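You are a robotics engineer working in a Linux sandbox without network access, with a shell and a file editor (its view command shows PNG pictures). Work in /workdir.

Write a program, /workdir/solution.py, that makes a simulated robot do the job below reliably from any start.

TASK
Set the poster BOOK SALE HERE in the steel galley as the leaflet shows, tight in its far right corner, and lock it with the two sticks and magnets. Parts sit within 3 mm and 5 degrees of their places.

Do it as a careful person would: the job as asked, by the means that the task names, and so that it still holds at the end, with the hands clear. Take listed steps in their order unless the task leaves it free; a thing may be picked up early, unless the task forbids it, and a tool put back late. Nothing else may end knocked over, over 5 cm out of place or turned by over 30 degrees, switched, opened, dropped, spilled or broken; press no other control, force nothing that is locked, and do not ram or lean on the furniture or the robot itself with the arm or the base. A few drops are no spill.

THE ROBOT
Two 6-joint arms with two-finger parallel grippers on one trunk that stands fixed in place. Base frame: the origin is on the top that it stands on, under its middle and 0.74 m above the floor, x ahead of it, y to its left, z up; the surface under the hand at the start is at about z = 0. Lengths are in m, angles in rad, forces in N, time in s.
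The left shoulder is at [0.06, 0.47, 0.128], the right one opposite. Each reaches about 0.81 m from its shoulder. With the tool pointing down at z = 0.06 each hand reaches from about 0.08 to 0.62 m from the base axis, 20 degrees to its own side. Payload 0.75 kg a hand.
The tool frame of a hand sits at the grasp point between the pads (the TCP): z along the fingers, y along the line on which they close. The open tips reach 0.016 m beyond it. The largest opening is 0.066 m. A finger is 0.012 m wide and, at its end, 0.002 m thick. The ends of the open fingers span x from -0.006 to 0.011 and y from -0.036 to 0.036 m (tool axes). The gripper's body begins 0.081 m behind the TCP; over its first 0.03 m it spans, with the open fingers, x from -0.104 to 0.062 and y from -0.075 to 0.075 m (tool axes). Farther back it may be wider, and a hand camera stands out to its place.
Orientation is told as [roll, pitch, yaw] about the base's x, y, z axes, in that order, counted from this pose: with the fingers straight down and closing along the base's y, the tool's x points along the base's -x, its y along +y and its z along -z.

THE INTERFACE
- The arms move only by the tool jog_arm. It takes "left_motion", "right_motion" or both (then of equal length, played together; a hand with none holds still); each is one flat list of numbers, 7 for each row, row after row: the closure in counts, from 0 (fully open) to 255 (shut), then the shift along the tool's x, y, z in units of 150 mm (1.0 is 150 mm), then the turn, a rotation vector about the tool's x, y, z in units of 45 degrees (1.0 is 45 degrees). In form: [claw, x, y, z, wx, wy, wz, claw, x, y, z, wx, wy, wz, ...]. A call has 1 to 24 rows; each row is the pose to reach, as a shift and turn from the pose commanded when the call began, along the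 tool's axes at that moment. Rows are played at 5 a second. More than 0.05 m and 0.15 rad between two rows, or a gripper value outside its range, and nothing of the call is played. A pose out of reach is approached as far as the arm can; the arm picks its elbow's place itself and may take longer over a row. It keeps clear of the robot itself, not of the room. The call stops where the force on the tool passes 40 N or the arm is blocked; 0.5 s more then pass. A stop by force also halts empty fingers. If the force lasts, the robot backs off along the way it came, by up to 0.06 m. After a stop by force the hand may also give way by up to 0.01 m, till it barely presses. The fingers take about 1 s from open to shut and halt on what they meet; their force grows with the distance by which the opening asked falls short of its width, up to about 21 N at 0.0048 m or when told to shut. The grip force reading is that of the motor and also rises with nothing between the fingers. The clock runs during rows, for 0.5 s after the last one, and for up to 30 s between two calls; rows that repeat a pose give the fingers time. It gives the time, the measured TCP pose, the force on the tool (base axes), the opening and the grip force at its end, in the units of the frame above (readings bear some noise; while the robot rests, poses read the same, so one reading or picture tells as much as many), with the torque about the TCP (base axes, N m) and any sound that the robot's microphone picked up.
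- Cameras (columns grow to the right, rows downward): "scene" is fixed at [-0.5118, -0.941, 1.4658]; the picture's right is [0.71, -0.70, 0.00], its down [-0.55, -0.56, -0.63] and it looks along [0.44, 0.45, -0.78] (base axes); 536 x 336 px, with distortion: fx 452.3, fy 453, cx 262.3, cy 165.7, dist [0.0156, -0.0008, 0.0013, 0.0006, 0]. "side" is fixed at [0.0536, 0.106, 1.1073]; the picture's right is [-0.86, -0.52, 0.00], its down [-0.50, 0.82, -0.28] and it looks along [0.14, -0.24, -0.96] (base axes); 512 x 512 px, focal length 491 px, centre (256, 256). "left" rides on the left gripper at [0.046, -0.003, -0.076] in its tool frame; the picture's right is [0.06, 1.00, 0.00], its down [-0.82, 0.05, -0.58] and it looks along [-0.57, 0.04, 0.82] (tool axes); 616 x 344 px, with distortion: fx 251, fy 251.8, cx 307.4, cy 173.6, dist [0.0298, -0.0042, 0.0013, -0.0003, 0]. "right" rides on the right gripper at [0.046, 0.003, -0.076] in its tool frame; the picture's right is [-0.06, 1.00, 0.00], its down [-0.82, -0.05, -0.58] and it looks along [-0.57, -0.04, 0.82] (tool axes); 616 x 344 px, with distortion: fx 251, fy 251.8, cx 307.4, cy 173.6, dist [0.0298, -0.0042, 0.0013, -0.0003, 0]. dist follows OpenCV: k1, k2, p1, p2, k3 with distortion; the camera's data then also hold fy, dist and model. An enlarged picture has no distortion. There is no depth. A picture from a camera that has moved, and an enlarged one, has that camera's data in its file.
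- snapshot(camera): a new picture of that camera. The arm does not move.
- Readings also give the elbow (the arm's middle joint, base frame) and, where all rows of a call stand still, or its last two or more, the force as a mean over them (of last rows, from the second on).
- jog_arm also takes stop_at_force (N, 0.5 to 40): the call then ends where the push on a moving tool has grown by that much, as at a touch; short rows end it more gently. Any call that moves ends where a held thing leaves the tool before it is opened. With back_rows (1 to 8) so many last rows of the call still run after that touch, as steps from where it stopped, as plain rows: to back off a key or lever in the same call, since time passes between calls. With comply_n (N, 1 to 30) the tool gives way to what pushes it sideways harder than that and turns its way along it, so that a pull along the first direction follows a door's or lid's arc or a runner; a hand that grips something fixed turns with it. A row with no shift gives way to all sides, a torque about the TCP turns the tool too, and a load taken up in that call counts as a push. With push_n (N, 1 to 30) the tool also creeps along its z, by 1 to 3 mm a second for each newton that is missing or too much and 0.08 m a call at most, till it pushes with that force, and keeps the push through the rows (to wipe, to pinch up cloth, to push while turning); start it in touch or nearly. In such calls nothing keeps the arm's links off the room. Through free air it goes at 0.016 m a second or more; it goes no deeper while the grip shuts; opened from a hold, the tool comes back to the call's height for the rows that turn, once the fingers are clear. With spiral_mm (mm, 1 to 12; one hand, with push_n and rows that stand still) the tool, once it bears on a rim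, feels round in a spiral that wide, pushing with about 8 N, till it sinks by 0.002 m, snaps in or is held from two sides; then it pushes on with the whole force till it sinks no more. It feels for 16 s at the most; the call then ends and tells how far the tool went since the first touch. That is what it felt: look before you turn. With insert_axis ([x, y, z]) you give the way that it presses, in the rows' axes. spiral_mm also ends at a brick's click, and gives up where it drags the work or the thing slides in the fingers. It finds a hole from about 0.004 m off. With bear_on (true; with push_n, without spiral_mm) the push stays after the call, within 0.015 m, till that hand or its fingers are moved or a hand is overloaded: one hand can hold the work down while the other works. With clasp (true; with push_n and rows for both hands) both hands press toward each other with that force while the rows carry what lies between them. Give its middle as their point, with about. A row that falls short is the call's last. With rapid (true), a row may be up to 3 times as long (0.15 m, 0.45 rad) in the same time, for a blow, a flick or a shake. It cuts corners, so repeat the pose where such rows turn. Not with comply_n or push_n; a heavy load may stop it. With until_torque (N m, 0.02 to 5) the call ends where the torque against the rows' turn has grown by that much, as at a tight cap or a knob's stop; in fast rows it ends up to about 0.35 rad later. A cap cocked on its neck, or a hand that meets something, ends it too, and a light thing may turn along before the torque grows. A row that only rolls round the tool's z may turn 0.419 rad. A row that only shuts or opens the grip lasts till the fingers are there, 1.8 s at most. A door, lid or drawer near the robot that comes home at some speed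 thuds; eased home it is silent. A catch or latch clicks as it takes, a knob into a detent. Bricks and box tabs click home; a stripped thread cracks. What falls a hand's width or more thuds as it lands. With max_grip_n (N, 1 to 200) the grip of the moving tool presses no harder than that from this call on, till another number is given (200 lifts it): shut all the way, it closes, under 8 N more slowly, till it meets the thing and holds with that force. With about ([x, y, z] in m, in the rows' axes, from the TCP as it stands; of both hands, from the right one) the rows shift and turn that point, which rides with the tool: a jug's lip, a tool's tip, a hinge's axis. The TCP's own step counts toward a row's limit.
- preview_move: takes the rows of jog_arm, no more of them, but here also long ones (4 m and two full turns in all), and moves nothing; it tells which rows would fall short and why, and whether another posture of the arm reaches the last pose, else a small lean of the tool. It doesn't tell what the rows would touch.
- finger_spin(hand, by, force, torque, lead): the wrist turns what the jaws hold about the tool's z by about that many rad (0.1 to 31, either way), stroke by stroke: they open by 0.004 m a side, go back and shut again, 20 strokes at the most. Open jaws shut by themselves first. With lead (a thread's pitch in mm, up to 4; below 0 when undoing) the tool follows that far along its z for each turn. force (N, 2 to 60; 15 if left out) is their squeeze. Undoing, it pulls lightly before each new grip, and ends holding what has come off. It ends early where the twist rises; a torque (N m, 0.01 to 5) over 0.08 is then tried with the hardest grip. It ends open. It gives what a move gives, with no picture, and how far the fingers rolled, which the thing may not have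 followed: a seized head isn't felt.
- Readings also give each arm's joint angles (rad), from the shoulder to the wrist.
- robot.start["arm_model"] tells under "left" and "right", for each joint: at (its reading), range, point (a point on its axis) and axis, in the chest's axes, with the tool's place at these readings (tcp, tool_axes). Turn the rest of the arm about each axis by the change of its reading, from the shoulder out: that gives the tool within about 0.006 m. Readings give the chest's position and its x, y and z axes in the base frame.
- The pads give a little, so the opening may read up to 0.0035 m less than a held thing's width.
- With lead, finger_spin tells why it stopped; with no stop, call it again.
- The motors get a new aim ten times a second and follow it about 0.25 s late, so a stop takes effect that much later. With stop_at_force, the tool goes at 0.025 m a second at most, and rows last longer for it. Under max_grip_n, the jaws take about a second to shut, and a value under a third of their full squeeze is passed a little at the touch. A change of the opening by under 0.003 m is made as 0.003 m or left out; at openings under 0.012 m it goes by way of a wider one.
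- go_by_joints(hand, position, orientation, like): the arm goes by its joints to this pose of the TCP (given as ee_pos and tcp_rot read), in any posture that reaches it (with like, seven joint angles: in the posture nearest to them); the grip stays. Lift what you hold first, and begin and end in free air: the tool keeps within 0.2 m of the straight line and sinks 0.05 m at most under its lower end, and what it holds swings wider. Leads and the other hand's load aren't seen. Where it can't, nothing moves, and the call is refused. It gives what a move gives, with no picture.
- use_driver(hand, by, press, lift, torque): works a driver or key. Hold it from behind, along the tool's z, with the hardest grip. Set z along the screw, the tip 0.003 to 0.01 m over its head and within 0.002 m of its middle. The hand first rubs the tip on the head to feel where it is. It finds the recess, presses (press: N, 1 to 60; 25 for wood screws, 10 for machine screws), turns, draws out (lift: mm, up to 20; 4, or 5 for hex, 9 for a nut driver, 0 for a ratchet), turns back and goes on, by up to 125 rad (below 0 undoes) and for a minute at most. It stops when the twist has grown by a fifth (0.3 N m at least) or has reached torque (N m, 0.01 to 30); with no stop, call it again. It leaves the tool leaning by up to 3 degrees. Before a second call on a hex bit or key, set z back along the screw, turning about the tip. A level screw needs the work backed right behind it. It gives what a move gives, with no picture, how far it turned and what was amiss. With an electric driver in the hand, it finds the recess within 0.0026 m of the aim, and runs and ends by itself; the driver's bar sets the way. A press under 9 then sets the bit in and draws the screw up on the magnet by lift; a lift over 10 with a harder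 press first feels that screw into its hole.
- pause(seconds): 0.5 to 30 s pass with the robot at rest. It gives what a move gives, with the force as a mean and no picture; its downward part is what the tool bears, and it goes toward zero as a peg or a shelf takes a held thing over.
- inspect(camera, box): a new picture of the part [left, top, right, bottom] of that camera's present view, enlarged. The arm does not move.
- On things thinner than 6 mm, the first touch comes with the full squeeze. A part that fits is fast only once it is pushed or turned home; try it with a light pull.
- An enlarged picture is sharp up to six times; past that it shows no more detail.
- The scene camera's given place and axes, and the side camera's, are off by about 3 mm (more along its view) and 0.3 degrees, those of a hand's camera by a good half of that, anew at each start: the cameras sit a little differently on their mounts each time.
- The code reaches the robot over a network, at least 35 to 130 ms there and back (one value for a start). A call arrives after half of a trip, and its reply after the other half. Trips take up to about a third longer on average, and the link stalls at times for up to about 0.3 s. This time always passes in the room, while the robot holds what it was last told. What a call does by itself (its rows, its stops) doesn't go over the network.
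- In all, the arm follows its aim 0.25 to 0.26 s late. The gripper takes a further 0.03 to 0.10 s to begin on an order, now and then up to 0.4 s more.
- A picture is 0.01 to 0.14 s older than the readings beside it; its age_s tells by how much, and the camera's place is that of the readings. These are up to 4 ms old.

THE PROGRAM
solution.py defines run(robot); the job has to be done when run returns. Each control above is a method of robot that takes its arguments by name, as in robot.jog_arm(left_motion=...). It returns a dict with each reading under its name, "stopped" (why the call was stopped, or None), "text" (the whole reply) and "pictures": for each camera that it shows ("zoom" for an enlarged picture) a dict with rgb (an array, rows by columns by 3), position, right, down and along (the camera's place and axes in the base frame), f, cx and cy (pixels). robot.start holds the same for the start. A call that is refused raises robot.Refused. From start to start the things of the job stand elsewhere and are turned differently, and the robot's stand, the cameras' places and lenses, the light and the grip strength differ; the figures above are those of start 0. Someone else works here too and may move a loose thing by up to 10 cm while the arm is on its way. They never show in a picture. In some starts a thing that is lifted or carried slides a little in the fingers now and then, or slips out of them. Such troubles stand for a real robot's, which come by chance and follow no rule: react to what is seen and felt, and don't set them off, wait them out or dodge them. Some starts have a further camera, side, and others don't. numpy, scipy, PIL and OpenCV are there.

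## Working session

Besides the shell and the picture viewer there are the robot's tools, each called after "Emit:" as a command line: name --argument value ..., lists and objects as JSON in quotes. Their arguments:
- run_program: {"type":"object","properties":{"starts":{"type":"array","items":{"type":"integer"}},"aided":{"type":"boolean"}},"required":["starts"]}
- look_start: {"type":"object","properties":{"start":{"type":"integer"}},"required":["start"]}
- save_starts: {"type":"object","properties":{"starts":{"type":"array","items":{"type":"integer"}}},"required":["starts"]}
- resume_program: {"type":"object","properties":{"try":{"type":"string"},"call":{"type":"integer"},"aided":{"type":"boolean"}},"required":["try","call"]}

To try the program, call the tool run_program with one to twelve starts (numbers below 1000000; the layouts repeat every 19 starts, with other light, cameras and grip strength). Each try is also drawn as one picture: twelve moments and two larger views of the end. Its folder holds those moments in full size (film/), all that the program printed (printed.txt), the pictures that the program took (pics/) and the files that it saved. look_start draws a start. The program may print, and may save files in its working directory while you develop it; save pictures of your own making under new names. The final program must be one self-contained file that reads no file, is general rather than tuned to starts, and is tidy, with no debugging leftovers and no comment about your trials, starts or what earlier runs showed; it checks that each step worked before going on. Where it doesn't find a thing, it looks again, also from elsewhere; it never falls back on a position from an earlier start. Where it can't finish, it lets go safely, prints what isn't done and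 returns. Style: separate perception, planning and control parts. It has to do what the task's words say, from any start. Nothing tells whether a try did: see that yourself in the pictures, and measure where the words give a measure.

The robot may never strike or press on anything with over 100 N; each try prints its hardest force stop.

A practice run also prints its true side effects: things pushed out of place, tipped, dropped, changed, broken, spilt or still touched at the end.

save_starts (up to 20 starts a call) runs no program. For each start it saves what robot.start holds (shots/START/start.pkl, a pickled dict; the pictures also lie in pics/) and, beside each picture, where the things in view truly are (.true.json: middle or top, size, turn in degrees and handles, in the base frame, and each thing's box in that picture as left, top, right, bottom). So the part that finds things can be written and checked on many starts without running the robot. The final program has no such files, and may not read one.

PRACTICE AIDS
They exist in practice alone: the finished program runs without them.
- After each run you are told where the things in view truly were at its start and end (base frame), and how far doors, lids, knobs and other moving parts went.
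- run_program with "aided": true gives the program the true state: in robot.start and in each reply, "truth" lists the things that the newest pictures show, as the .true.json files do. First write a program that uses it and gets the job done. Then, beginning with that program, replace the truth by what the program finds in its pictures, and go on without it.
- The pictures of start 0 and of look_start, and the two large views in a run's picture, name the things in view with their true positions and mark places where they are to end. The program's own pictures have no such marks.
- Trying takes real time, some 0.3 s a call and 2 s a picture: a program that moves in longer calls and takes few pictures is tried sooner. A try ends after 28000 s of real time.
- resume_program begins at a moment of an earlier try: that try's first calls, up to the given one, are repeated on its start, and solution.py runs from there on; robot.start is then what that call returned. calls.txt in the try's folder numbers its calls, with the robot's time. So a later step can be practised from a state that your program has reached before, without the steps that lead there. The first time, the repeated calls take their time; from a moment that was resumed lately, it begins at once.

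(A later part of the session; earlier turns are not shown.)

```bash
cd /workdir; cat src/1_geometry.py src/3_shapes.py; head -c 2500 src/2_glyphs.py
```

```text
"""Sets the poster BOOK SALE HERE in the galley and locks it with the sticks and magnets.

Perception fits models of the galley and the parts to the hand cameras' pictures. Planning picks
grasps, routes and pushes. Control drives the soft arms. The job ties them together: it looks, does
the first step of the leaflet that is not yet right, and looks again.

Poses are 4 x 4 matrices in the base frame; lengths are in m, tables of sizes in mm.
"""
import itertools
from collections import Counter
from dataclasses import dataclass
from types import SimpleNamespace

import cv2
import numpy as np
from scipy.linalg import block_diag
from scipy.spatial.transform import Rotation

cv2.setNumThreads(1)

# ======================================================================================
# Geometry
# ======================================================================================

MM = 1e-3
DEG = np.pi / 180
EX, EY, EZ = np.eye(3)
TOOL_DOWN = np.diag([-1.0, 1.0, -1.0])
norm = np.linalg.norm


def expm(w):
    return cv2.Rodrigues(np.asarray(w, float))[0]


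def logm(R):
    return Rotation.from_matrix(R).as_rotvec()


def unit(v):
    return v / np.maximum(norm(v, axis=-1, keepdims=True), 1e-12)


def orthonormal(R):
    u, _, v = np.linalg.svd(R)
    return u @ v


def frame(R=np.eye(3), p=(0, 0, 0)):
    T = np.eye(4)
    T[:3, :3], T[:3, 3] = R, p
    return T


def planar(p, yaw):
    return frame(expm(yaw * EZ), p)


def inv(T):
    return frame(T[:3, :3].T, -T[:3, :3].T @ T[:3, 3])


def apply(T, points):
    return np.asarray(points) @ T[:3, :3].T + T[:3, 3]


def shifted(T, shift):
    return frame(T[:3, :3], T[:3, 3] + shift)


def moved(T, change):
    """T shifted by change[:3] and turned about its own origin by change[3:]."""
    return frame(expm(change[3:]) @ T[:3, :3], T[:3, 3] + change[:3])


def offset(A, B):
    """The change that moves B onto A."""
    return np.r_[A[:3, 3] - B[:3, 3], logm(A[:3, :3] @ B[:3, :3].T)]


def yaw_of(T):
    return np.arctan2(T[1, 0] - T[0, 1], T[0, 0] + T[1, 1])


def tilt_of(T):
    return np.arccos(np.clip(T[2, 2], -1, 1))


def turn_about(axis, a, b):
    """The angle about the axis that turns a toward b."""
    return np.arctan2(np.linalg.det([axis, a, b]), a @ b - (a @ axis) * (b @ axis))


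def spread(xy, z, tilt, yaw):
    """Covariance of a pose, from standard deviations in mm and degrees."""
    return np.diag(np.array([xy * MM, xy * MM, z * MM, tilt * DEG, tilt * DEG, yaw * DEG]) ** 2)


def box_corners(box):
    return np.array(list(itertools.product(*np.transpose(box))))


def box_surface(box, step):
    ticks = [np.linspace(lo, hi, int(np.ceil((hi - lo) / step)) + 1) for lo, hi in np.transpose(box)]
    points = np.array(list(itertools.product(*ticks)))
    return points[((points == box[0]) | (points == box[1])).any(1)]


class ArmModel:
    """An arm's kinematics, with what has been learnt of how its true pose differs from its readings."""

    JOINTS = [0, 1, 3, 4, 5, 6]

    def __init__(self, hand, start):
        model = start["arm_model"][hand]
        chest = frame(orthonormal(np.transpose(start["chest axes"])), start["chest position"])
        self.hand = hand
        self.side = 1 if hand == "left" else -1
        self.zero = np.array(model["at"])[self.JOINTS]
        self.limits = np.array(model["range"])[self.JOINTS]
        self.points = apply(chest, np.array(model["point"])[self.JOINTS])
        self.axes = unit(np.array(model["axis"])[self.JOINTS]) @ chest[:3, :3].T
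        self.tool = chest @ frame(orthonormal(np.transpose(model["tool_axes"])), model["tcp"])
        self.wrist = apply(inv(self.tool), self.points[4])
        self.shoulder = self.points[1]
        self.errors = np.zeros(12)  # of each joint's reading: offsets, then gains
        self.local_fix = np.eye(4)  # what the latest picture added to that
        self.read_mount = self.mount = None  # the camera in the tool frame: as given, as measured

    def chain(self, q):
        """The tool's pose, and each joint's axis and a point on it."""
        T, axes, points = np.eye(4), [], []
        for axis, point, angle in zip(self.axes, self.points, q - self.zero):
            axes.append(T[:3, :3] @ axis)
            points.append(apply(T, point))
            R = expm(axis * angle)
            T = T @ frame(R, point - R @ point)
        return T @ self.tool, np.array(axes), np.array(points)

    def pose(self, q):
        return self.chain(q)[0]

    def jacobian(self, q, point):
        _, axes, points = self.chain(q)
        return np.vstack([np.cross(axes, point - points).T, axes.T])

    def stretch(self, T):
        return norm(apply(T, self.wrist) - self.shoulder)

    def solve(self, T):
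        """Joint angles for a pose, elbow up and wrist bent down; None if it is too far."""
        a, p = self.axes, self.points
        upper, fore = p[1] - p[2], p[4] - p[2]
        target = apply(T, self.wrist) - p[1]
        cosine = (upper @ upper + fore @ fore - target @ target) / (2 * norm(upper) * norm(fore))
        if abs(cosine) >= 1:
            return None
        d = np.zeros(6)
        d[0] = turn_about(a[0], p[4] - p[1], target)
        bend = turn_about(a[2], upper, fore)
        d[2] = np.sign(bend) * np.arccos(cosine) - bend
        waist, elbow = expm(a[0] * d[0]), expm(a[2] * d[2])
        d[1] = turn_about(a[1], elbow @ fore - upper, waist.T @ target)
        rest = (waist @ expm(a[1] * d[1]) @ elbow).T @ T[:3, :3] @ self.tool[:3, :3].T
        d[4] = np.arccos(np.clip(a[3] @ rest @ a[5], -1, 1)) - turn_about(a[4], a[3], a[5])
        pitch = expm(a[4] * d[4])
        d[3] = turn_about(a[3], pitch @ a[5], rest @ a[5])
        d[5] = turn_about(a[5], a[4], (expm(a[3] * d[3]) @ pitch).T @ rest @ a[4])
        return (self.zero + d + np.pi) % (2 * np.pi) - np.pi

    def true_angles(self, q):
        return q + self.errors[:6] + self.errors[6:] * (q - self.zero)

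    def true_pose(self, q):
        return self.local_fix @ self.pose(self.true_angles(q))

    def readings_for(self, T):
        """The joint readings at which the tool truly is at T, or None."""
        q = self.solve(inv(self.local_fix) @ T)
        if q is None:
            return None
        return self.zero + (q - self.zero - self.errors[:6]) / (1 + self.errors[6:])

# Materials, and their shares of red, green and blue.
TABLE, BOARD, WOOD, INK, STEEL, BLUE, YELLOW, RED, BROWN = range(9)
CHROMA = np.array([[.394, .342, .264], [.280, .383, .337], [.435, .350, .215], [.333, .333, .334], [.318, .331, .351],
                   [.200, .311, .489], [.468, .396, .136], [.660, .170, .170], [.510, .290, .200]])


def glyph_rings(letter):
    return [np.array([p.split(",") for p in ring.split()], float) for ring in GLYPHS[letter].split("/")]


class Shape:
    """A rigid thing made of boxes, with sample points along its edges.

    An edge sample is a point, the edge's direction and the normals of the two faces that meet there.
    """

    def __init__(self, material, boxes, letter=None, has_edge=lambda point, axis: True):
        self.material, self.letter = material, letter
        self.boxes = self.solids = np.array(boxes, float) * MM
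        edges = [e for box in self.boxes for e in self._box_edges(box) if has_edge(e[0] / MM, e[1])]
        relief = []
        if letter:
            top = self.boxes[0, 1, 2]
            relief = [e for ring in glyph_rings(letter) for e in self._relief_edges(ring * MM, top, top + 3 * MM)]
            self.solids = self.boxes + [[0, 0, 0], [0, 0, 3 * MM]]
        self.edges = np.array(edges + relief)
        self.is_ink = np.arange(len(self.edges)) >= len(edges)
        self.corners = np.vstack([box_corners(box) for box in self.solids])
        self.size = np.ptp(self.corners, axis=0)
        self.is_bar = len(boxes) == 1 and 0.1 < self.size[0] < 0.2

    @staticmethod
    def _box_edges(box):
        for a in range(3):
            b, c = (a + 1) % 3, (a + 2) % 3
            count = max(2, int((box[1, a] - box[0, a]) / (3 * MM)))
            count = min(count, 12 + count // 3)
            for i, j, share in itertools.product((0, 1), (0, 1), (np.arange(count) + 0.8) / (count + 0.6)):
                point = box[0] + share * (box[1] - box[0])
                point[b], point[c] = box[i, b], box[j, c]
                yield point, np.eye(3)[a], (2 * i - 1) * np.eye(3)[b], (2 * j - 1) * np.eye(3)[c]

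    @staticmethod
    def _relief_edges(ring, foot, top):
        ring = np.vstack([ring, ring[:1]])
        run = np.r_[0, np.cumsum(norm(np.diff(ring, axis=0), axis=1))]

        def at(s):
            return np.array([np.interp(s % run[-1], run, ring[:, 0]), np.interp(s % run[-1], run, ring[:, 1]), 0])

        for s in np.arange(MM, run[-1], 2 * MM):
            along = at(s + MM) - at(s - MM)
            if norm(along) > 1.93 * MM:
                outward = np.cross(unit(along), EZ)
                yield at(s) + foot * EZ, unit(along), -EZ, outward
                yield at(s) + top * EZ, unit(along), EZ, outward


def bar(material, length, width, height):
    half = np.array([length, width, height]) / 2
    return Shape(material, [(-half, half)])


# Parts have their origin in their middle and z up; a letter's top is toward y, and the fingers close along y.
SHAPES = {letter: Shape(WOOD, [((-15, -21, -11.5), (15, 21, 8.5))], letter) for letter in GLYPHS}
SHAPES["strip"] = bar(BROWN, 120, 8, 16)
SHAPES["side stick"] = bar(BLUE, 140, 20, 16)
SHAPES["foot stick"] = bar(YELLOW, 118, 20, 16)
SHAPES["magnet"] = Shape(RED, [((-20, -11, -12.5), (20, 11, -2)), ((-15, -4, -2), (15, 4, 14))])
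SHAPES["magnet"].solids = SHAPES["magnet"].solids - [[[0, 0, 1.5 * MM], [0, 0, 0]], np.zeros((2, 3))]

# The galley has its origin on its floor in the far right corner, the board in the middle of its top.
WIDTH, DEPTH, WALL, WALL_HEIGHT = 192, 212, 4, 16
BOARD_Z, FLOOR_Z = 9 * MM, 13 * MM


def galley_has_edge(point, axis):
    if point[2] > 0.1:
        return True
    return point[2] > -0.1 and axis[2] == 0 and point[0] < 0.1 and -0.1 < point[1] < WIDTH + 0.1


GALLEY = Shape(STEEL, [((0, -WALL, 0), (WALL, WIDTH + WALL, WALL_HEIGHT)), ((-DEPTH, -WALL, 0), (0, 0, WALL_HEIGHT)),
                       ((-DEPTH, WIDTH, 0), (0, WIDTH + WALL, WALL_HEIGHT)),
                       ((-DEPTH, -WALL, -4), (WALL, WIDTH + WALL, 0))], has_edge=galley_has_edge)
CHOCKS = Shape(WOOD, [((x, y, -4), (x + dx, y + dy, 2)) for x, y, dx, dy in (
    (WALL, -WALL - 8, 8, 34), (WALL, WIDTH + WALL - 26, 8, 34), (WALL - 26, -WALL - 8, 26, 8),
    (WALL - 26, WIDTH + WALL, 26, 8), (-DEPTH - 8, -WALL - 8, 8, 34), (-DEPTH - 8, WIDTH + WALL - 26, 8, 34),
    (-DEPTH, -WALL - 8, 26, 8), (-DEPTH, WIDTH + WALL, 26, 8))])
BOARD_SHAPE = Shape(BOARD, [((-150, -421, -1), (150, 421, 0))], has_edge=lambda point, axis: point[2] > -0.1)
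BOARD_FROM_GALLEY = frame(p=np.array([-79, WIDTH / 2, -4]) * MM)
LEAFLET_GAP, LEAFLET_LEAN = 20 * MM, 30 * DEG  # how far behind the board a leaflet stands, and how it leans back

# The hand, in the tool frame. A finger is three convex pieces, with y counted outward from its pad.
FULL_GAP = 66 * MM
FINGERTIP = np.array([3.3, 0, 16]) * MM
FINGER_SECTIONS = [((-1.7, 8.4), (0, 1.6), 16), ((-18.6, 21), (4.3, 23.5), -33), ((-23, 22.5), (5, 24.5), -39),
                   ((-27, 30), (5.5, 25.5), -47), ((-27, 30), (6, 26), -55), ((-20, 22), (6, 26), -62),
                   ((-20, 22), (6, 26), -73)]
FINGER_RINGS = np.array([[(x, y, z) for x in xs for y in ys] for xs, ys, z in FINGER_SECTIONS]) * MM
HAND_BOXES = np.array([((-25, -75, -111), (31, 75, -73)), ((-110, -28, -160), (0, 28, -81)),
                       ((30, -14, -100), (62, 14, -66)), ((-45, -45, -220), (45, 45, -111))]) * MM

# The robot's own fixed parts, as upright cylinders: x, y, radius, height.
COLUMNS = np.array([(0, 0, 47, 90), (0, 0, 28, 1200), (60, 470, 110, 30), (60, -470, 110, 30),
                    (60, 470, 72, 260), (60, -470, 72, 260)]) * MM


def on_both_fingers(points, gap):
    return [(points + gap / 2 * EY) * [1, side, 1] for side in (1, -1)]


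class Body:
    """A shape at a pose; cov is that pose's covariance."""

    def __init__(self, kind, T, cov=None, shape=None):
        self.kind, self.T, self.cov = kind, T, cov
        self.shape = shape or SHAPES[kind]
        self.score = 0.0  # the share of its edges that the latest picture showed where expected
        self.belief = 0.0  # the evidence for this pose against one that looks much the same

    @property
    def centre(self):
        return self.T[:3, 3]

    def corners(self):
        return apply(self.T, self.shape.corners)


# ======================================================================================
# Models of the things and of the hand
# ======================================================================================

# The raised letters seen from above, mirrored as type is: outline, then holes, as x,y in mm.
GLYPHS = {
    "A": "-7.4,-18.4 -5.0,-9.2 4.9,-9.2 7.3,-18.4 12.4,-18.4 2.9,18.4 -3.1,18.4 -12.4,-18.4 / -3.5,-3.0 "
         "-0.1,11.0 3.4,-3.0",
    "B": "-8.6,-16.4 -6.2,-17.6 -3.2,-18.4 7.0,-18.4 11.4,-18.2 12.2,-18.0 12.4,-3.8 12.2,18.2 9.8,18.4 "
         "0.8,18.4 -3.8,18.0 -7.4,16.6 -9.4,14.4 -10.6,10.8 -10.4,6.6 -9.4,4.0 -7.0,1.4 -7.0,0.8 -9.2,-0.6 "
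         "-10.8,-2.2 -12.2,-5.8 -12.4,-9.0 -12.0,-11.0 -11.0,-13.6 / -4.2,5.0 -5.0,6.8 -5.0,9.2 -4.4,11.0 "
         "-3.4,12.0 -0.2,13.0 5.6,12.8 6.2,12.2 6.6,11.0 6.6,4.2 6.0,3.6 -1.0,3.6 -2.6,4.0 / -6.4,-9.6 "
         "-6.8,-6.6 -5.8,-4.2 -4.8,-3.0 -2.2,-2.0 5.0,-2.2 6.4,-3.6 6.8,-8.2 6.6,-12.2 6.4,-12.6 3.4,-13.0 "
         "-2.6,-12.8 -5.2,-11.6",
    "E": "12.4,-18.4 12.4,18.4 -11.4,18.4 -11.4,12.6 6.1,12.6 6.1,3.1 -10.1,3.1 -10.1,-2.6 6.1,-2.6 6.1,-12.6 "
         "-12.3,-12.6 -12.3,-18.4",
    "F": "12.3,18.4 -12.3,18.4 -12.3,12.6 5.4,12.6 5.4,1.2 -11.7,1.2 -11.7,-4.7 5.4,-4.7 5.4,-18.4 12.3,-18.4",
    "H": "12.4,18.4 6.4,18.4 6.4,3.8 -6.4,3.8 -6.4,18.4 -12.4,18.4 -12.4,-18.4 -6.4,-18.4 -6.4,-2.6 6.4,-2.6 "
         "6.4,-18.4 12.4,-18.4",
    "K": "-5.8,-18.4 3.6,-2.0 7.0,-5.2 7.0,-18.4 12.4,-18.4 12.4,18.4 7.0,18.4 7.0,2.0 -5.1,18.4 -11.4,18.4 "
         "-0.4,2.8 -12.2,-18.4",
    "L": "12.4,-18.4 12.4,18.4 5.5,18.4 5.5,-12.5 -12.3,-12.5 -12.3,-18.4",
    "O": "1.6,-18.4 4.0,-17.8 6.4,-16.4 8.2,-14.8 10.0,-12.0 11.2,-9.2 12.2,-3.2 12.4,2.2 11.0,9.4 9.8,12.2 "
         "8.2,14.8 6.4,16.4 4.0,17.8 1.2,18.4 -1.6,18.4 -4.0,17.8 -6.4,16.4 -8.2,14.8 -10.0,12.0 -11.2,9.2 "
         "-12.2,3.2 -12.4,-2.2 -11.0,-9.4 -9.8,-12.2 -8.2,-14.8 -6.4,-16.4 -4.0,-17.8 -1.2,-18.4 / -0.6,-12.6 "
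         "-3.4,-11.6 -5.8,-8.6 -7.0,-4.2 -7.4,0.8 -6.6,6.6 -5.0,10.0 -3.8,11.2 -2.0,12.2 0.6,12.6 3.4,11.6 "
         "5.8,8.6 7.0,4.2 7.4,-0.8 6.6,-6.6 5.0,-10.0 3.8,-11.2 2.0,-12.2",
    "P": "12.0,-18.6 12.4,-17.6 12.4,18.0 11.4,18.4 -2.0,18.4 -4.8,18.0 -7.0,17.2 -8.8,16.0 -10.0,14.6 "
         "-11.4,12.4 -12.2,9.6 -12.4,5.6 -12.0,3.4 -10.4,-0.8 -8.0,-3.4 -4.6,-5.2 -2.4,-5.6 5.6,-5.6 6.0,-6.2 "
         "6.2,-18.2 7.6,-18.6 / -4.8,2.4 -6.0,4.8 -6.0,7.8 -5.6,9.4 -4.4,11.2 -2.8,12.0 -0.4,12.6 4.6,12.4 "
  
```

```bash
cd /workdir; cat src/4_vision.py
```

```text
# ======================================================================================
# Perception: one picture
# ======================================================================================

def camera_pose(picture):
    axes = np.array([picture["right"], picture["down"], picture["along"]]).T
    return frame(orthonormal(axes), picture["position"])


def classify(rgb):
    """Which pixels have the colour of which material."""
    r, g, b = np.moveaxis((rgb + 3) / (rgb + 3).sum(-1, keepdims=True), -1, 0)
    grey = (np.abs(g - (r + b) / 2) < 0.035) & (r - b < 0.07) & (b - r < 0.09)
    green = (g - r > 0.05) & (g - b > 0.015)
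    return {STEEL: grey & ~green, BOARD: green, INK: grey,
            WOOD: (r - b > 0.085) & (r - g < 0.15) & (b > 0.16),
            RED: (r - g > 0.2) & (g - b < 0.035),
            BROWN: (r - g > 0.115) & (r - g < 0.36) & (g - b > 0.035),
            BLUE: b - r > 0.18,
            YELLOW: (b < 0.175) & (r - g < 0.14) & (g - b > 0.18)}


class View:
    """A hand camera's picture, its pose T, and the part of it that the fingers leave free."""

    def __init__(self, picture, mount, gap):
        self.rgb = cv2.GaussianBlur(picture["rgb"].astype(np.float32), (0, 0), 0.7)
        self.focal = np.array([picture["f"], picture.get("fy", picture["f"])])
        self.centre = np.array([picture["cx"], picture["cy"]]) - 0.5
        self.distortion = np.array(picture.get("dist", np.zeros(5)), float)
        self.size = np.array(self.rgb.shape[1::-1])
        self.T = mount
        self.free = np.ones(self.rgb.shape[:2], np.uint8)
        for rings in on_both_fingers(FINGER_RINGS, gap):
            for i in range(len(rings) - 1):
                hull = self.outline(rings[i:i + 2].reshape(-1, 3))
                cv2.fillConvexPoly(self.free, hull, 0)
                cv2.polylines(self.free, [hull], True, 0, 6 if i == 0 else 16)

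    @property
    def eye(self):
        return self.T[:3, 3]

    def project(self, points):
        local = (np.asarray(points) - self.eye) @ self.T[:3, :3]
        depth = np.maximum(local[..., 2], 1e-3)
        x, y = np.clip(local[..., 0] / depth, -2.5, 2.5), np.clip(local[..., 1] / depth, -2.5, 2.5)
        k1, k2, p1, p2 = self.distortion[:4]
        r2 = x * x + y * y
        k = 1 + r2 * (k1 + r2 * k2)
        return np.stack([x * k + 2 * p1 * x * y + p2 * (r2 + 2 * x * x),
                         y * k + 2 * p2 * x * y + p1 * (r2 + 2 * y * y)], -1) * self.focal + self.centre

    def on_level(self, pixels, z):
        """Where the rays through these pixels meet the height z."""
        K = np.array([[self.focal[0], 0, self.centre[0]], [0, self.focal[1], self.centre[1]], [0, 0, 1]])
        xy = cv2.undistortPoints(np.asarray(pixels, float).reshape(-1, 1, 2), K, self.distortion).reshape(-1, 2)
        rays = np.c_[xy, np.ones(len(xy))] @ self.T[:3, :3].T
        return self.eye + rays * (z - self.eye[2]) / np.minimum(rays[:, 2:], -1e-3)

    def sample(self, pixels):
        pixels = pixels.astype(np.float32)
        return cv2.remap(self.rgb, pixels[..., 0], pixels[..., 1], cv2.INTER_LINEAR)

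    def sees(self, pixels, margin=3):
        inside = ((pixels >= margin) & (pixels < self.size - 1 - margin)).all(-1)
        index = np.where(inside[..., None], pixels + 0.5, 0).astype(int)
        return inside & (self.free[index[..., 1], index[..., 0]] > 0)

    def pixels_per_mm(self, point):
        return self.focal[0] * MM / norm(point - self.eye)

    def outline(self, points):
        return cv2.convexHull(self.project(points).round().astype(np.int32))

    def silhouette(self, bodies):
        mask = np.zeros_like(self.free)
        for body in bodies:
            for corners in body.corners().reshape(-1, 8, 3):
                if ((corners - self.eye) @ self.T[:3, 2]).min() > 0.02:
                    cv2.fillConvexPoly(mask, self.outline(corners), 1)
        return mask

    def share_seen(self, body, others=()):
        """How much of the body lies in the picture, hidden neither by the fingers nor by others."""
        points = apply(body.T, body.shape.edges[::7, 0])
        seen = self.sees(self.project(points))
        return np.mean(seen & (cast_rays(self.eye, points, others)[0] > 0.97)) if seen.any() else 0.0

    def from_above(self, z, cell, region=(-0.04, 0.64, -0.68, 0.68)):
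        """The picture laid out on the height z: points, their colours, and which of them are seen."""
        x, y = np.meshgrid(np.arange(*region[:2], cell), np.arange(*region[2:], cell), indexing="ij")
        points = np.stack([x, y, np.full_like(x, z)], -1)
        pixels, rays = self.project(points), unit(points - self.eye)
        seen = self.sees(pixels, 1) & (rays @ self.T[:3, 2] > 0.2) & (rays[..., 2] < -0.5)
        return points, self.sample(pixels), seen


def cast_rays(eye, points, bodies):
    """The first box on each ray: how far it is (1 at the point), its material, and the z of its face's normal."""
    rays = (points - eye).astype(np.float32)
    far, material, up = np.full(len(rays), 9.0), np.full(len(rays), TABLE), np.ones(len(rays))
    for body in bodies:
        R = body.T[:3, :3]
        origin, local = (eye - body.centre) @ R, (rays @ R.astype(np.float32)).T
        inverse = 1 / np.where(np.abs(local) < 1e-9, 1e-9, local)
        for low, high in body.shape.boxes:
            a, b = (low - origin)[:, None] * inverse, (high - origin)[:, None] * inverse
            entries = np.minimum(a, b)
            entry = entries.max(0)
            hit = np.flatnonzero((entry < np.maximum(a, b).min(0)) & (entry < far) & (entry > 0))
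            axis = entries[:, hit].argmax(0)
            far[hit], material[hit] = entry[hit], body.shape.material
            up[hit] = -np.sign(inverse[axis, hit]) * R[2, axis]
    return far, material, up


def expected_edges(view, bodies, others):
    """The bodies' edge samples that should show, with the material and facing inside and outside of each."""
    columns = []
    for i, body in enumerate(bodies):
        edges = body.shape.edges @ body.T[:3, :3].T
        edges[:, 0] += body.centre
        facing = np.einsum("nij,nj->ni", edges[:, 2:], unit(view.eye - edges[:, 0]))
        rim = (facing[:, 0] > 0) != (facing[:, 1] > 0)
        k = np.where(body.shape.is_ink, rim, facing.max(1) > 0.03) & view.sees(view.project(edges[:, 0]))
        columns.append((np.full(k.sum(), i), edges[k], rim[k], body.shape.is_ink[k]))
    owner, edges, rim, ink = (np.concatenate(column) for column in zip(*columns))
    points = edges[:, 0]
    outward = unit(np.cross(points - view.eye, edges[:, 1]))
    outward *= np.where((outward * (edges[:, 2] + edges[:, 3])).sum(1) < 0, -1, 1)[:, None]
    distance = norm(points - view.eye, axis=1)
    step = np.clip(distance / view.focal[0], 0.3 * MM, MM)
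    beside = np.vstack([points - step[:, None] * outward, points + step[:, None] * outward])
    far, material, up = (a.reshape(2, -1) for a in cast_rays(view.eye, beside, [*bodies, *others]))
    depth = (far - 1) * distance
    own = np.array([body.shape.material for body in bodies])[owner]
    material[0, ink] = INK
    flush = (material[0] == material[1]) & (np.abs(up[0] - up[1]) < 0.5) & (np.abs(depth[0] - depth[1]) < 5 * MM)
    k = (depth.max(0) > -2 * step - MM) & np.where(ink, material[1] == WOOD, material[0] == own)
    k &= ~(flush & (rim | (up[0] > 0.5)))
    points, pixels = points[k], view.project(points[k])
    along = unit(view.project(points + 1e-4 * edges[k, 1]) - pixels)
    across = np.c_[-along[:, 1], along[:, 0]]
    across *= np.sign((across * (view.project(points + 1e-4 * outward[k]) - pixels)).sum(1))[:, None]
    return SimpleNamespace(owner=owner[k], points=points, pixels=pixels, along=along, across=across,
                           material=material[:, k], up=up[:, k], ink=ink[k])


def match_edges(view, edges, reach):
    """For each expected edge, the four likeliest steps of colour across it: their distances and weights."""
    steps = np.arange(-int(reach) - 3, int(reach) + 4)
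    line = edges.pixels[:, None] + steps[None, :, None] * edges.across[:, None]
    rgb = np.mean([view.sample(line + side * edges.along[:, None]) for side in (-1.3, 0, 1.3)], 0) + 4
    seen = view.sees(line, 1)
    light = rgb.sum(2)
    chroma = rgb / light[..., None]
    inner, outer = CHROMA[edges.material]
    change = chroma[:, 4:] - chroma[:, :-4]
    toward = (change * unit(outer - inner)[:, None]).sum(2)
    by_colour = np.clip(toward / (0.35 * norm(outer - inner, axis=1)[:, None] + 0.004), 0, 1)
    by_colour *= toward > 0.6 * norm(change, axis=2)

    # Where both sides have much the same colour, the brightness tells: tops are brighter than sides.
    same = edges.material[0] == edges.material[1]
    plain = same | np.isin(edges.material, (WOOD, TABLE)).all(0)
    up = edges.up
    sign = (same * np.where(np.abs(up[0] - up[1]) > 0.5, np.sign(up[1] - up[0]), -1 * (up[0] > 0.5)))[:, None]
    brighter = (light[:, 4:] - light[:, :-4]) / (light[:, 4:] + light[:, :-4])
    stray = np.maximum(norm(chroma[:, 4:] - outer[:, None], axis=2), norm(chroma[:, :-4] - inner[:, None], axis=2))
    by_light = np.clip(np.where(sign == 0, np.abs(brighter), sign * brighter) / 0.06, 0, 1)
    by_light *= np.clip(2 - 1.3 * stray / (0.05 + 0.35 * norm(inner - 1 / 3, axis=1)[:, None]), 0, 1)

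    fitting = np.where(plain[:, None], by_light, by_colour) * (seen[:, :-4] & seen[:, 4:])
    slope = norm(rgb[:, 3:-1] - rgb[:, 1:-3], axis=2)
    before, here, after = slope[:, :-2], slope[:, 1:-1], slope[:, 2:]
    weight = ((here >= before) & (here > after)) * fitting[:, 1:-1] * here / (here + 10)
    fraction = np.clip(0.5 * (before - after) / np.minimum(before - 2 * here + after, -1e-6), -1, 1)
    best = np.argsort(-weight, axis=1)[:, :4]
    return (np.take_along_axis(steps[3:-3] + fraction, best, 1), np.take_along_axis(weight, best, 1),
            np.where(plain, 0.5, 1.0))


def fit(view, bodies, others, reaches, prior=None, means=None):
    """Moves the camera and the bodies onto the picture's edges, searching so many pixels far in turn.

    prior is the joint covariance of the camera's and the bodies' poses about their means; without
    it the camera stays. Gives the joint covariance after the fit, and for each body how many edge
    samples show and what share of them was found.
    """
    things = [view, *bodies]
    means = means or [thing.T for thing in things]
    if prior is None:
        prior = block_diag(1e-14 * np.eye(6), *[body.cov for body in bodies])
    information = stiffness = np.linalg.inv(prior)
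    count = found = np.zeros(len(bodies))
    for reach in reaches:
        edges = expected_edges(view, bodies, others)
        if len(edges.owner) == 0:
            break
        distances, weights, trust = match_edges(view, edges, reach)
        slope = np.stack([((view.project(edges.points + 1e-5 * axis) - edges.pixels) * edges.across).sum(1) / 1e-5
                          for axis in np.eye(3)], 1)
        J = np.zeros((len(slope), len(prior)))
        J[:, :6] = -np.c_[slope, np.cross(edges.points - view.eye, slope)]
        for i, body in enumerate(bodies):
            k = edges.owner == i
            J[k, 6 * i + 6:6 * i + 12] = np.c_[slope[k], np.cross(edges.points[k] - body.centre, slope[k])]
        pull = stiffness @ np.concatenate([offset(thing.T, mean) for thing, mean in zip(things, means)])
        change = np.zeros(len(prior))
        for width in np.geomspace(max(reach / 2, 0.8), max(reach / 8, 0.6), 6):
            likely = weights * np.exp(-0.5 * ((distances - (J @ change)[:, None]) / width) ** 2)
            total = likely.sum(1)
            weight = trust * total / (total + 0.1) / (1 + 0.25 * width ** 2)
            information = stiffness + (J.T * weight) @ J
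            aim = (likely * distances).sum(1) / np.maximum(total, 1e-9)
            change = np.linalg.solve(information, J.T @ (weight * aim) - pull)
        for thing, part in zip(things, change.reshape(-1, 6)):
            thing.T = moved(thing.T, part)
        hit = (np.minimum(2 * weights, 1) * np.exp(-0.5 * (distances - (J @ change)[:, None]) ** 2)).max(1)
        count, found = (np.bincount(edges.owner, w, len(bodies)) for w in (trust, trust * hit))
    cov = np.linalg.inv(information)
    return SimpleNamespace(cov=cov, covs=[cov[i:i + 6, i:i + 6] for i in range(6, len(cov), 6)],
                           count=count, score=found / np.maximum(count, 1e-9))


def measure_mount(views):
    """The shift of the camera in the tool frame that puts the open fingers' outlines where they show."""
    back = np.arange(2, 28, 2.0)[:, None]
    outer, inner = np.array([0.196, 0.458, -1]), np.array([-0.344, 0.092, -1])
    points = np.vstack([[7.36, 5.27, 16] + back * outer, [-1.68, 0, 16] + back * inner]) * MM
    directions = np.repeat([outer, inner], len(back), 0)
    is_outer = np.tile(np.arange(len(points)) < len(back), 2)
    steps, shifts = np.arange(-14, 14.1, 0.25), []
    for view, gap in views:
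        at = np.vstack(on_both_fingers(points, gap))
        pixels = view.project(at)
        along = unit(view.project(np.vstack(on_both_fingers(points + 1e-4 * directions, gap))) - pixels)
        across = np.c_[-along[:, 1], along[:, 0]]
        across *= np.where(is_outer, -np.sign(across[:, 1]), -np.sign(across[:, 0] * at[:, 1]))[:, None]
        light = view.sample(pixels[:, None] + steps[None, :, None] * across[:, None]).sum(2)
        rise = np.maximum(light[:, 4:] - light[:, :-4], 0)
        contrast = rise / (light[:, 4:] + light[:, :-4] + 30)
        near = rise ** 2 * (np.abs(np.arange(rise.shape[1]) - contrast.argmax(1)[:, None]) <= 8)
        distance = near @ steps[2:-2] / np.maximum(near.sum(1), 1e-9)
        J = np.stack([((view.project(at - 1e-5 * axis) - pixels) * across).sum(1) / 1e-5 for axis in np.eye(3)], 1)
        weight = clear = 1.0 * (contrast.max(1) > 0.1)
        for _ in range(10):
            shift = np.linalg.solve((J.T * weight) @ J + 1e4 * np.eye(3), J.T @ (weight * distance))
            weight = clear / (1 + ((distance - J @ shift) / 0.5) ** 2)
        shifts.append(shift)
    return np.median(shifts, 0)


def find_galley(views):
    """The rough pose of the grey tray on the green board, and how well it fits there."""
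    cell, evidence = 4 * MM, 0.0
    for view in views:
        points, rgb, seen = view.from_above(FLOOR_Z + 4 * MM, cell)
        colours = classify(rgb)
        evidence = evidence + seen * (1.0 * colours[STEEL] - colours[BOARD])
    evidence = np.clip(evidence, -1, 1).astype(np.float32)
    grid = np.stack(np.meshgrid(*[np.arange(-42, 43) * cell] * 2, indexing="ij"), -1)
    half = np.array([DEPTH + WALL, WIDTH + 2 * WALL]) * MM / 2
    best = (-np.inf, None)
    for yaw in np.arange(-21, 22, 3) * DEG:
        outside = (np.abs(grid @ expm(yaw * EZ)[:2, :2]) - half).max(-1)
        pattern = np.where(outside < 0, 1.0, -2.0 * (outside < 24 * MM)).astype(np.float32)
        match = cv2.GaussianBlur(cv2.filter2D(evidence, -1, pattern, borderType=cv2.BORDER_CONSTANT), (0, 0), 1)
        i, j = np.unravel_index(match.argmax(), match.shape)
        if match[i, j] > best[0]:
            corner = frame(p=[half[0] - WALL * MM, WALL * MM - half[1], 0])
            best = (match[i, j], planar([*points[i, j, :2], FLOOR_Z], yaw) @ corner)
    return best[1], best[0] / np.abs(pattern).sum()


class LetterReader:
    """Reads a block's letter by correlation with every letter at every turn."""

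    CELL, HALF, TURNS = 1.5, 17, 36

    def __init__(self):
        face = [np.array([(-14.5, -20.5), (14.5, -20.5), (14.5, 20.5), (-14.5, 20.5)])]
        self.turns = np.arange(self.TURNS) * 2 * np.pi / self.TURNS
        self.faces = np.array([self._paint(face, turn).ravel() for turn in self.turns])
        letters = -np.array([[cv2.GaussianBlur(self._paint(glyph_rings(letter), turn), (0, 0), 0.7).ravel()
                              for letter in GLYPHS] for turn in self.turns])
        faces = self.faces[:, None]
        letters -= (letters * faces).sum(2, keepdims=True) / faces.sum(2, keepdims=True)
        self.letters = letters * faces / np.sqrt((letters ** 2 * faces).sum(2, keepdims=True))

    def _paint(self, rings, turn):
        size = 4 * (2 * self.HALF + 1)
        image, R = np.zeros((size, size), np.uint8), expm(turn * EZ)[:2, :2]
        cv2.fillPoly(image, [((ring @ R.T / self.CELL * 4 + size / 2 - 0.5) * 16).round().astype(np.int32)
                             for ring in rings], 255, shift=4)
        return cv2.resize(image, None, fx=0.25, fy=0.25, interpolation=cv2.INTER_AREA).astype(np.float32) / 255

    def read(self, view, block, slack):
        """(correlation, letter, pose), best first, for a block whose face lies within slack cells of this one's."""
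        ticks = np.arange(-self.HALF - slack, self.HALF + slack + 1) * self.CELL * MM
        x, y = np.meshgrid(ticks, ticks)
        pixels = view.project(apply(block, np.stack([x, y, np.full_like(x, 10 * MM)], -1)))
        seen = view.sees(pixels, 1)
        if seen.sum() < 100:
            return []
        woodiness = view.sample(pixels) @ np.float32([1, 0, -0.6])
        woodiness = np.where(seen, woodiness - woodiness[seen].mean(), 0)
        side = 2 * self.HALF + 1
        windows = np.lib.stride_tricks.sliding_window_view(woodiness, (side, side)).reshape(-1, side * side)
        area = self.faces.sum(1)
        energy = windows ** 2 @ self.faces.T - (windows @ self.faces.T) ** 2 / area + 40 * area
        match = (windows @ self.letters.reshape(-1, side * side).T).reshape(len(windows), self.TURNS, -1)
        match /= np.sqrt(energy)[..., None]
        readings = []
        for i, letter in enumerate(GLYPHS):
            best = match[..., i].max(0).argmax()
            for turn in (best, (best + self.TURNS // 2) % self.TURNS):
                window = match[:, turn, i].argmax()
                row, column = np.array(divmod(window, 2 * slack + 1)) - slack
                pose = block @ planar(np.array([column, row, 0]) * self.CELL * MM, self.turns[turn])
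                readings.append((match[window, turn, i], letter, pose))
        return sorted(readings, key=lambda reading: -reading[0])

    def correlation(self, view, block):
        return max((match for match, letter, pose in self.read(view, block.T, 0)
                    if letter == block.kind and pose[:3, 0] @ block.T[:3, 0] > 0.99), default=0.0)


READER = LetterReader()


def fit_alone(view, body, others, within=4):
    """Fits one body, searching so many mm far, and notes its score; gives the count of its edge samples."""
    scale = view.pixels_per_mm(body.centre)
    result = fit(view, [body], others, (3 + within * scale, 2 + within * scale / 2, 3))
    body.cov, body.score = result.covs[0], result.score[0]
    return result.count[0]


def find_blocks(view, known, others):
    """The blocks with their letter up that are not among the known bodies."""
    points, rgb, seen = view.from_above(27 * MM, 2 * MM)
    colours = classify(rgb)
    ink, wood = ((colours[material] & seen).astype(np.uint8) for material in (INK, WOOD))
    ink &= 1 - cv2.morphologyEx(ink, cv2.MORPH_OPEN, np.ones((9, 9), np.uint8))
    disc = cv2.getStructuringElement(cv2.MORPH_ELLIPSE, (19, 19)).astype(np.float32)
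    ink, wood = (cv2.filter2D(mask.astype(np.float32), -1, disc / disc.sum()) for mask in (ink, wood))
    blocky = np.minimum(ink, 1.5 * wood) + 0.3 * np.minimum(ink + wood, 1) * (ink > 0.1)
    blocky = cv2.GaussianBlur(blocky, (0, 0), 2)
    peaks = (blocky == cv2.dilate(blocky, np.ones((11, 11)))) & (blocky > 0.33) & seen
    found = []
    for point in points[peaks][np.argsort(-blocky[peaks])]:
        if any(body.shape.letter and norm((body.centre - point)[:2]) < 0.022 for body in known + found):
            continue
        block = identify_block(view, point - 10 * MM * EZ, known + others + found)
        if block:
            found.append(block)
    return found


def identify_block(view, point, others):
    readings = READER.read(view, frame(p=point), 7)
    if not readings or readings[0][0] < 0.35:
        return None
    if readings[0][0] < 0.72:
        face = apply(readings[0][2], 10 * MM * EZ)
        for azimuth in np.arange(6) * np.pi / 3:
            R = expm(0.35 * np.array([np.cos(azimuth), np.sin(azimuth), 0]))
            readings += READER.read(view, frame(R, face - 10 * MM * R[:, 2]), 3)[:4]
        readings.sort(key=lambda reading: -reading[0])
    best, merit = None, 1.25
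    for match, letter, pose in readings[:4]:
        if match < max(0.5, readings[0][0] - 0.12):
            break
        block = Body(letter, pose, spread(8, 10, 12, 8))
        fit_alone(view, block, others)
        match = READER.correlation(view, block)
        if min(match, block.score) > 0.55 and match + block.score > merit and view.share_seen(block, others) > 0.8:
            best, merit = block, match + block.score
    return best


def slide_to_ends(view, body, others, within):
    """Slides a bar along itself to where its colour is."""
    half, up = body.shape.size[0] / 2, np.abs(body.T[2, :3]).argmax()
    top = body.centre + body.T[:3, up] * np.sign(body.T[2, up]) * body.shape.size[up] / 2
    run = np.arange(-half - within, half + within, MM)
    points = top + run[:, None] * body.T[:3, 0]
    pixels = view.project(points)
    seen = view.sees(pixels, 1) & (cast_rays(view.eye, points, others)[0] > 0.98)
    evidence = seen * (2.0 * classify(view.sample(pixels[None])[0])[body.shape.material] - 1)
    covered = np.convolve(evidence, np.ones(round(2 * half / MM)), "valid")
    shifts = (np.arange(len(covered)) - len(covered) // 2) * MM
    best = (covered - 20 * np.abs(shifts)).argmax()
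    if covered[best] > covered[len(covered) // 2] + 2:
        along = np.r_[body.T[:3, 0], 0, 0, 0]
        body.T, body.cov = shifted(body.T, shifts[best] * along[:3]), body.cov + np.outer(along, along) * (4 * MM) ** 2


def resting_rolls(kind):
    """The turns about its length at which a bar or magnet can lie."""
    return (0, 120 * DEG, -120 * DEG) if kind == "magnet" else (0, 90 * DEG)


def find_coloured(view, known, others):
    """The strips, sticks and magnets that are not among the known bodies."""
    colours = classify(view.rgb)
    unexplained = view.free & (1 - cv2.dilate(view.silhouette(known), np.ones((7, 7), np.uint8)))
    found = []
    for kind in ("side stick", "foot stick", "strip", "magnet"):
        shape = SHAPES[kind]
        coloured = colours[shape.material] & (view.free > 0)
        mask = cv2.morphologyEx(coloured & unexplained, cv2.MORPH_OPEN, np.ones((3, 3), np.uint8))
        count, labels = cv2.connectedComponents(mask)
        for label in range(1, count):
            pixels = np.argwhere(labels == label)[:, ::-1]
            if len(pixels) < 60:
                continue
            points = view.on_level(pixels[::1 + len(pixels) // 400], 17 * MM)
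            area = len(pixels) * (MM / view.pixels_per_mm(points.mean(0))) ** 2
            if 0.3 < area / (shape.size[0] * shape.size[1]) < 8:
                body = identify_coloured(view, kind, points, coloured, known + others + found)
                if body and not any(other.kind == kind and overlap(other, body) for other in found):
                    found.append(body)
    return found


def overlap(a, b):
    return (np.abs(apply(inv(a.T), b.centre)) < a.shape.size / 2 + [0, 4 * MM, 15 * MM]).all()


def identify_coloured(view, kind, points, coloured, others):
    shape, middle = SHAPES[kind], points.mean(0)
    direction = np.linalg.svd(points[:, :2] - middle[:2], full_matrices=False)[2][0]
    turns = [0] if shape.is_bar else np.arange(6) * np.pi / 6
    around = cv2.circle(np.zeros_like(view.free), tuple(view.project(middle).astype(int).tolist()),
                        int(0.6 * shape.size[0] / MM * view.pixels_per_mm(middle)), 1, -1) > 0

    def agreement(body):
        drawn = (view.silhouette([body]) & view.free) > 0
        return (drawn & coloured).sum() / max((drawn | (coloured & around)).sum(), 1)

    guesses = []
    for roll, turn in itertools.product(resting_rolls(kind), turns):
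        R = expm((np.arctan2(direction[1], direction[0]) + turn) * EZ) @ expm(roll * EX)
        bulk = R @ np.average(shape.boxes.mean(1), 0, np.prod(shape.boxes[:, 1] - shape.boxes[:, 0], 1))
        body = Body(kind, frame(R, middle - bulk), spread(8, 6, 6, 10))
        if shape.is_bar:
            slide_to_ends(view, body, others, 50 * MM)
        guesses.append(body)
    best, merit = None, 1.1
    for body in sorted(guesses, key=agreement, reverse=True)[:4]:
        fit_alone(view, body, others, 5)
        total = body.score + agreement(body) + 0.1 * (tilt_of(body.T) < 30 * DEG)
        if body.score > 0.45 and total > merit and view.share_seen(body, others) > (0.45 if shape.is_bar else 0.8):
            best, merit = body, total
    return best
```

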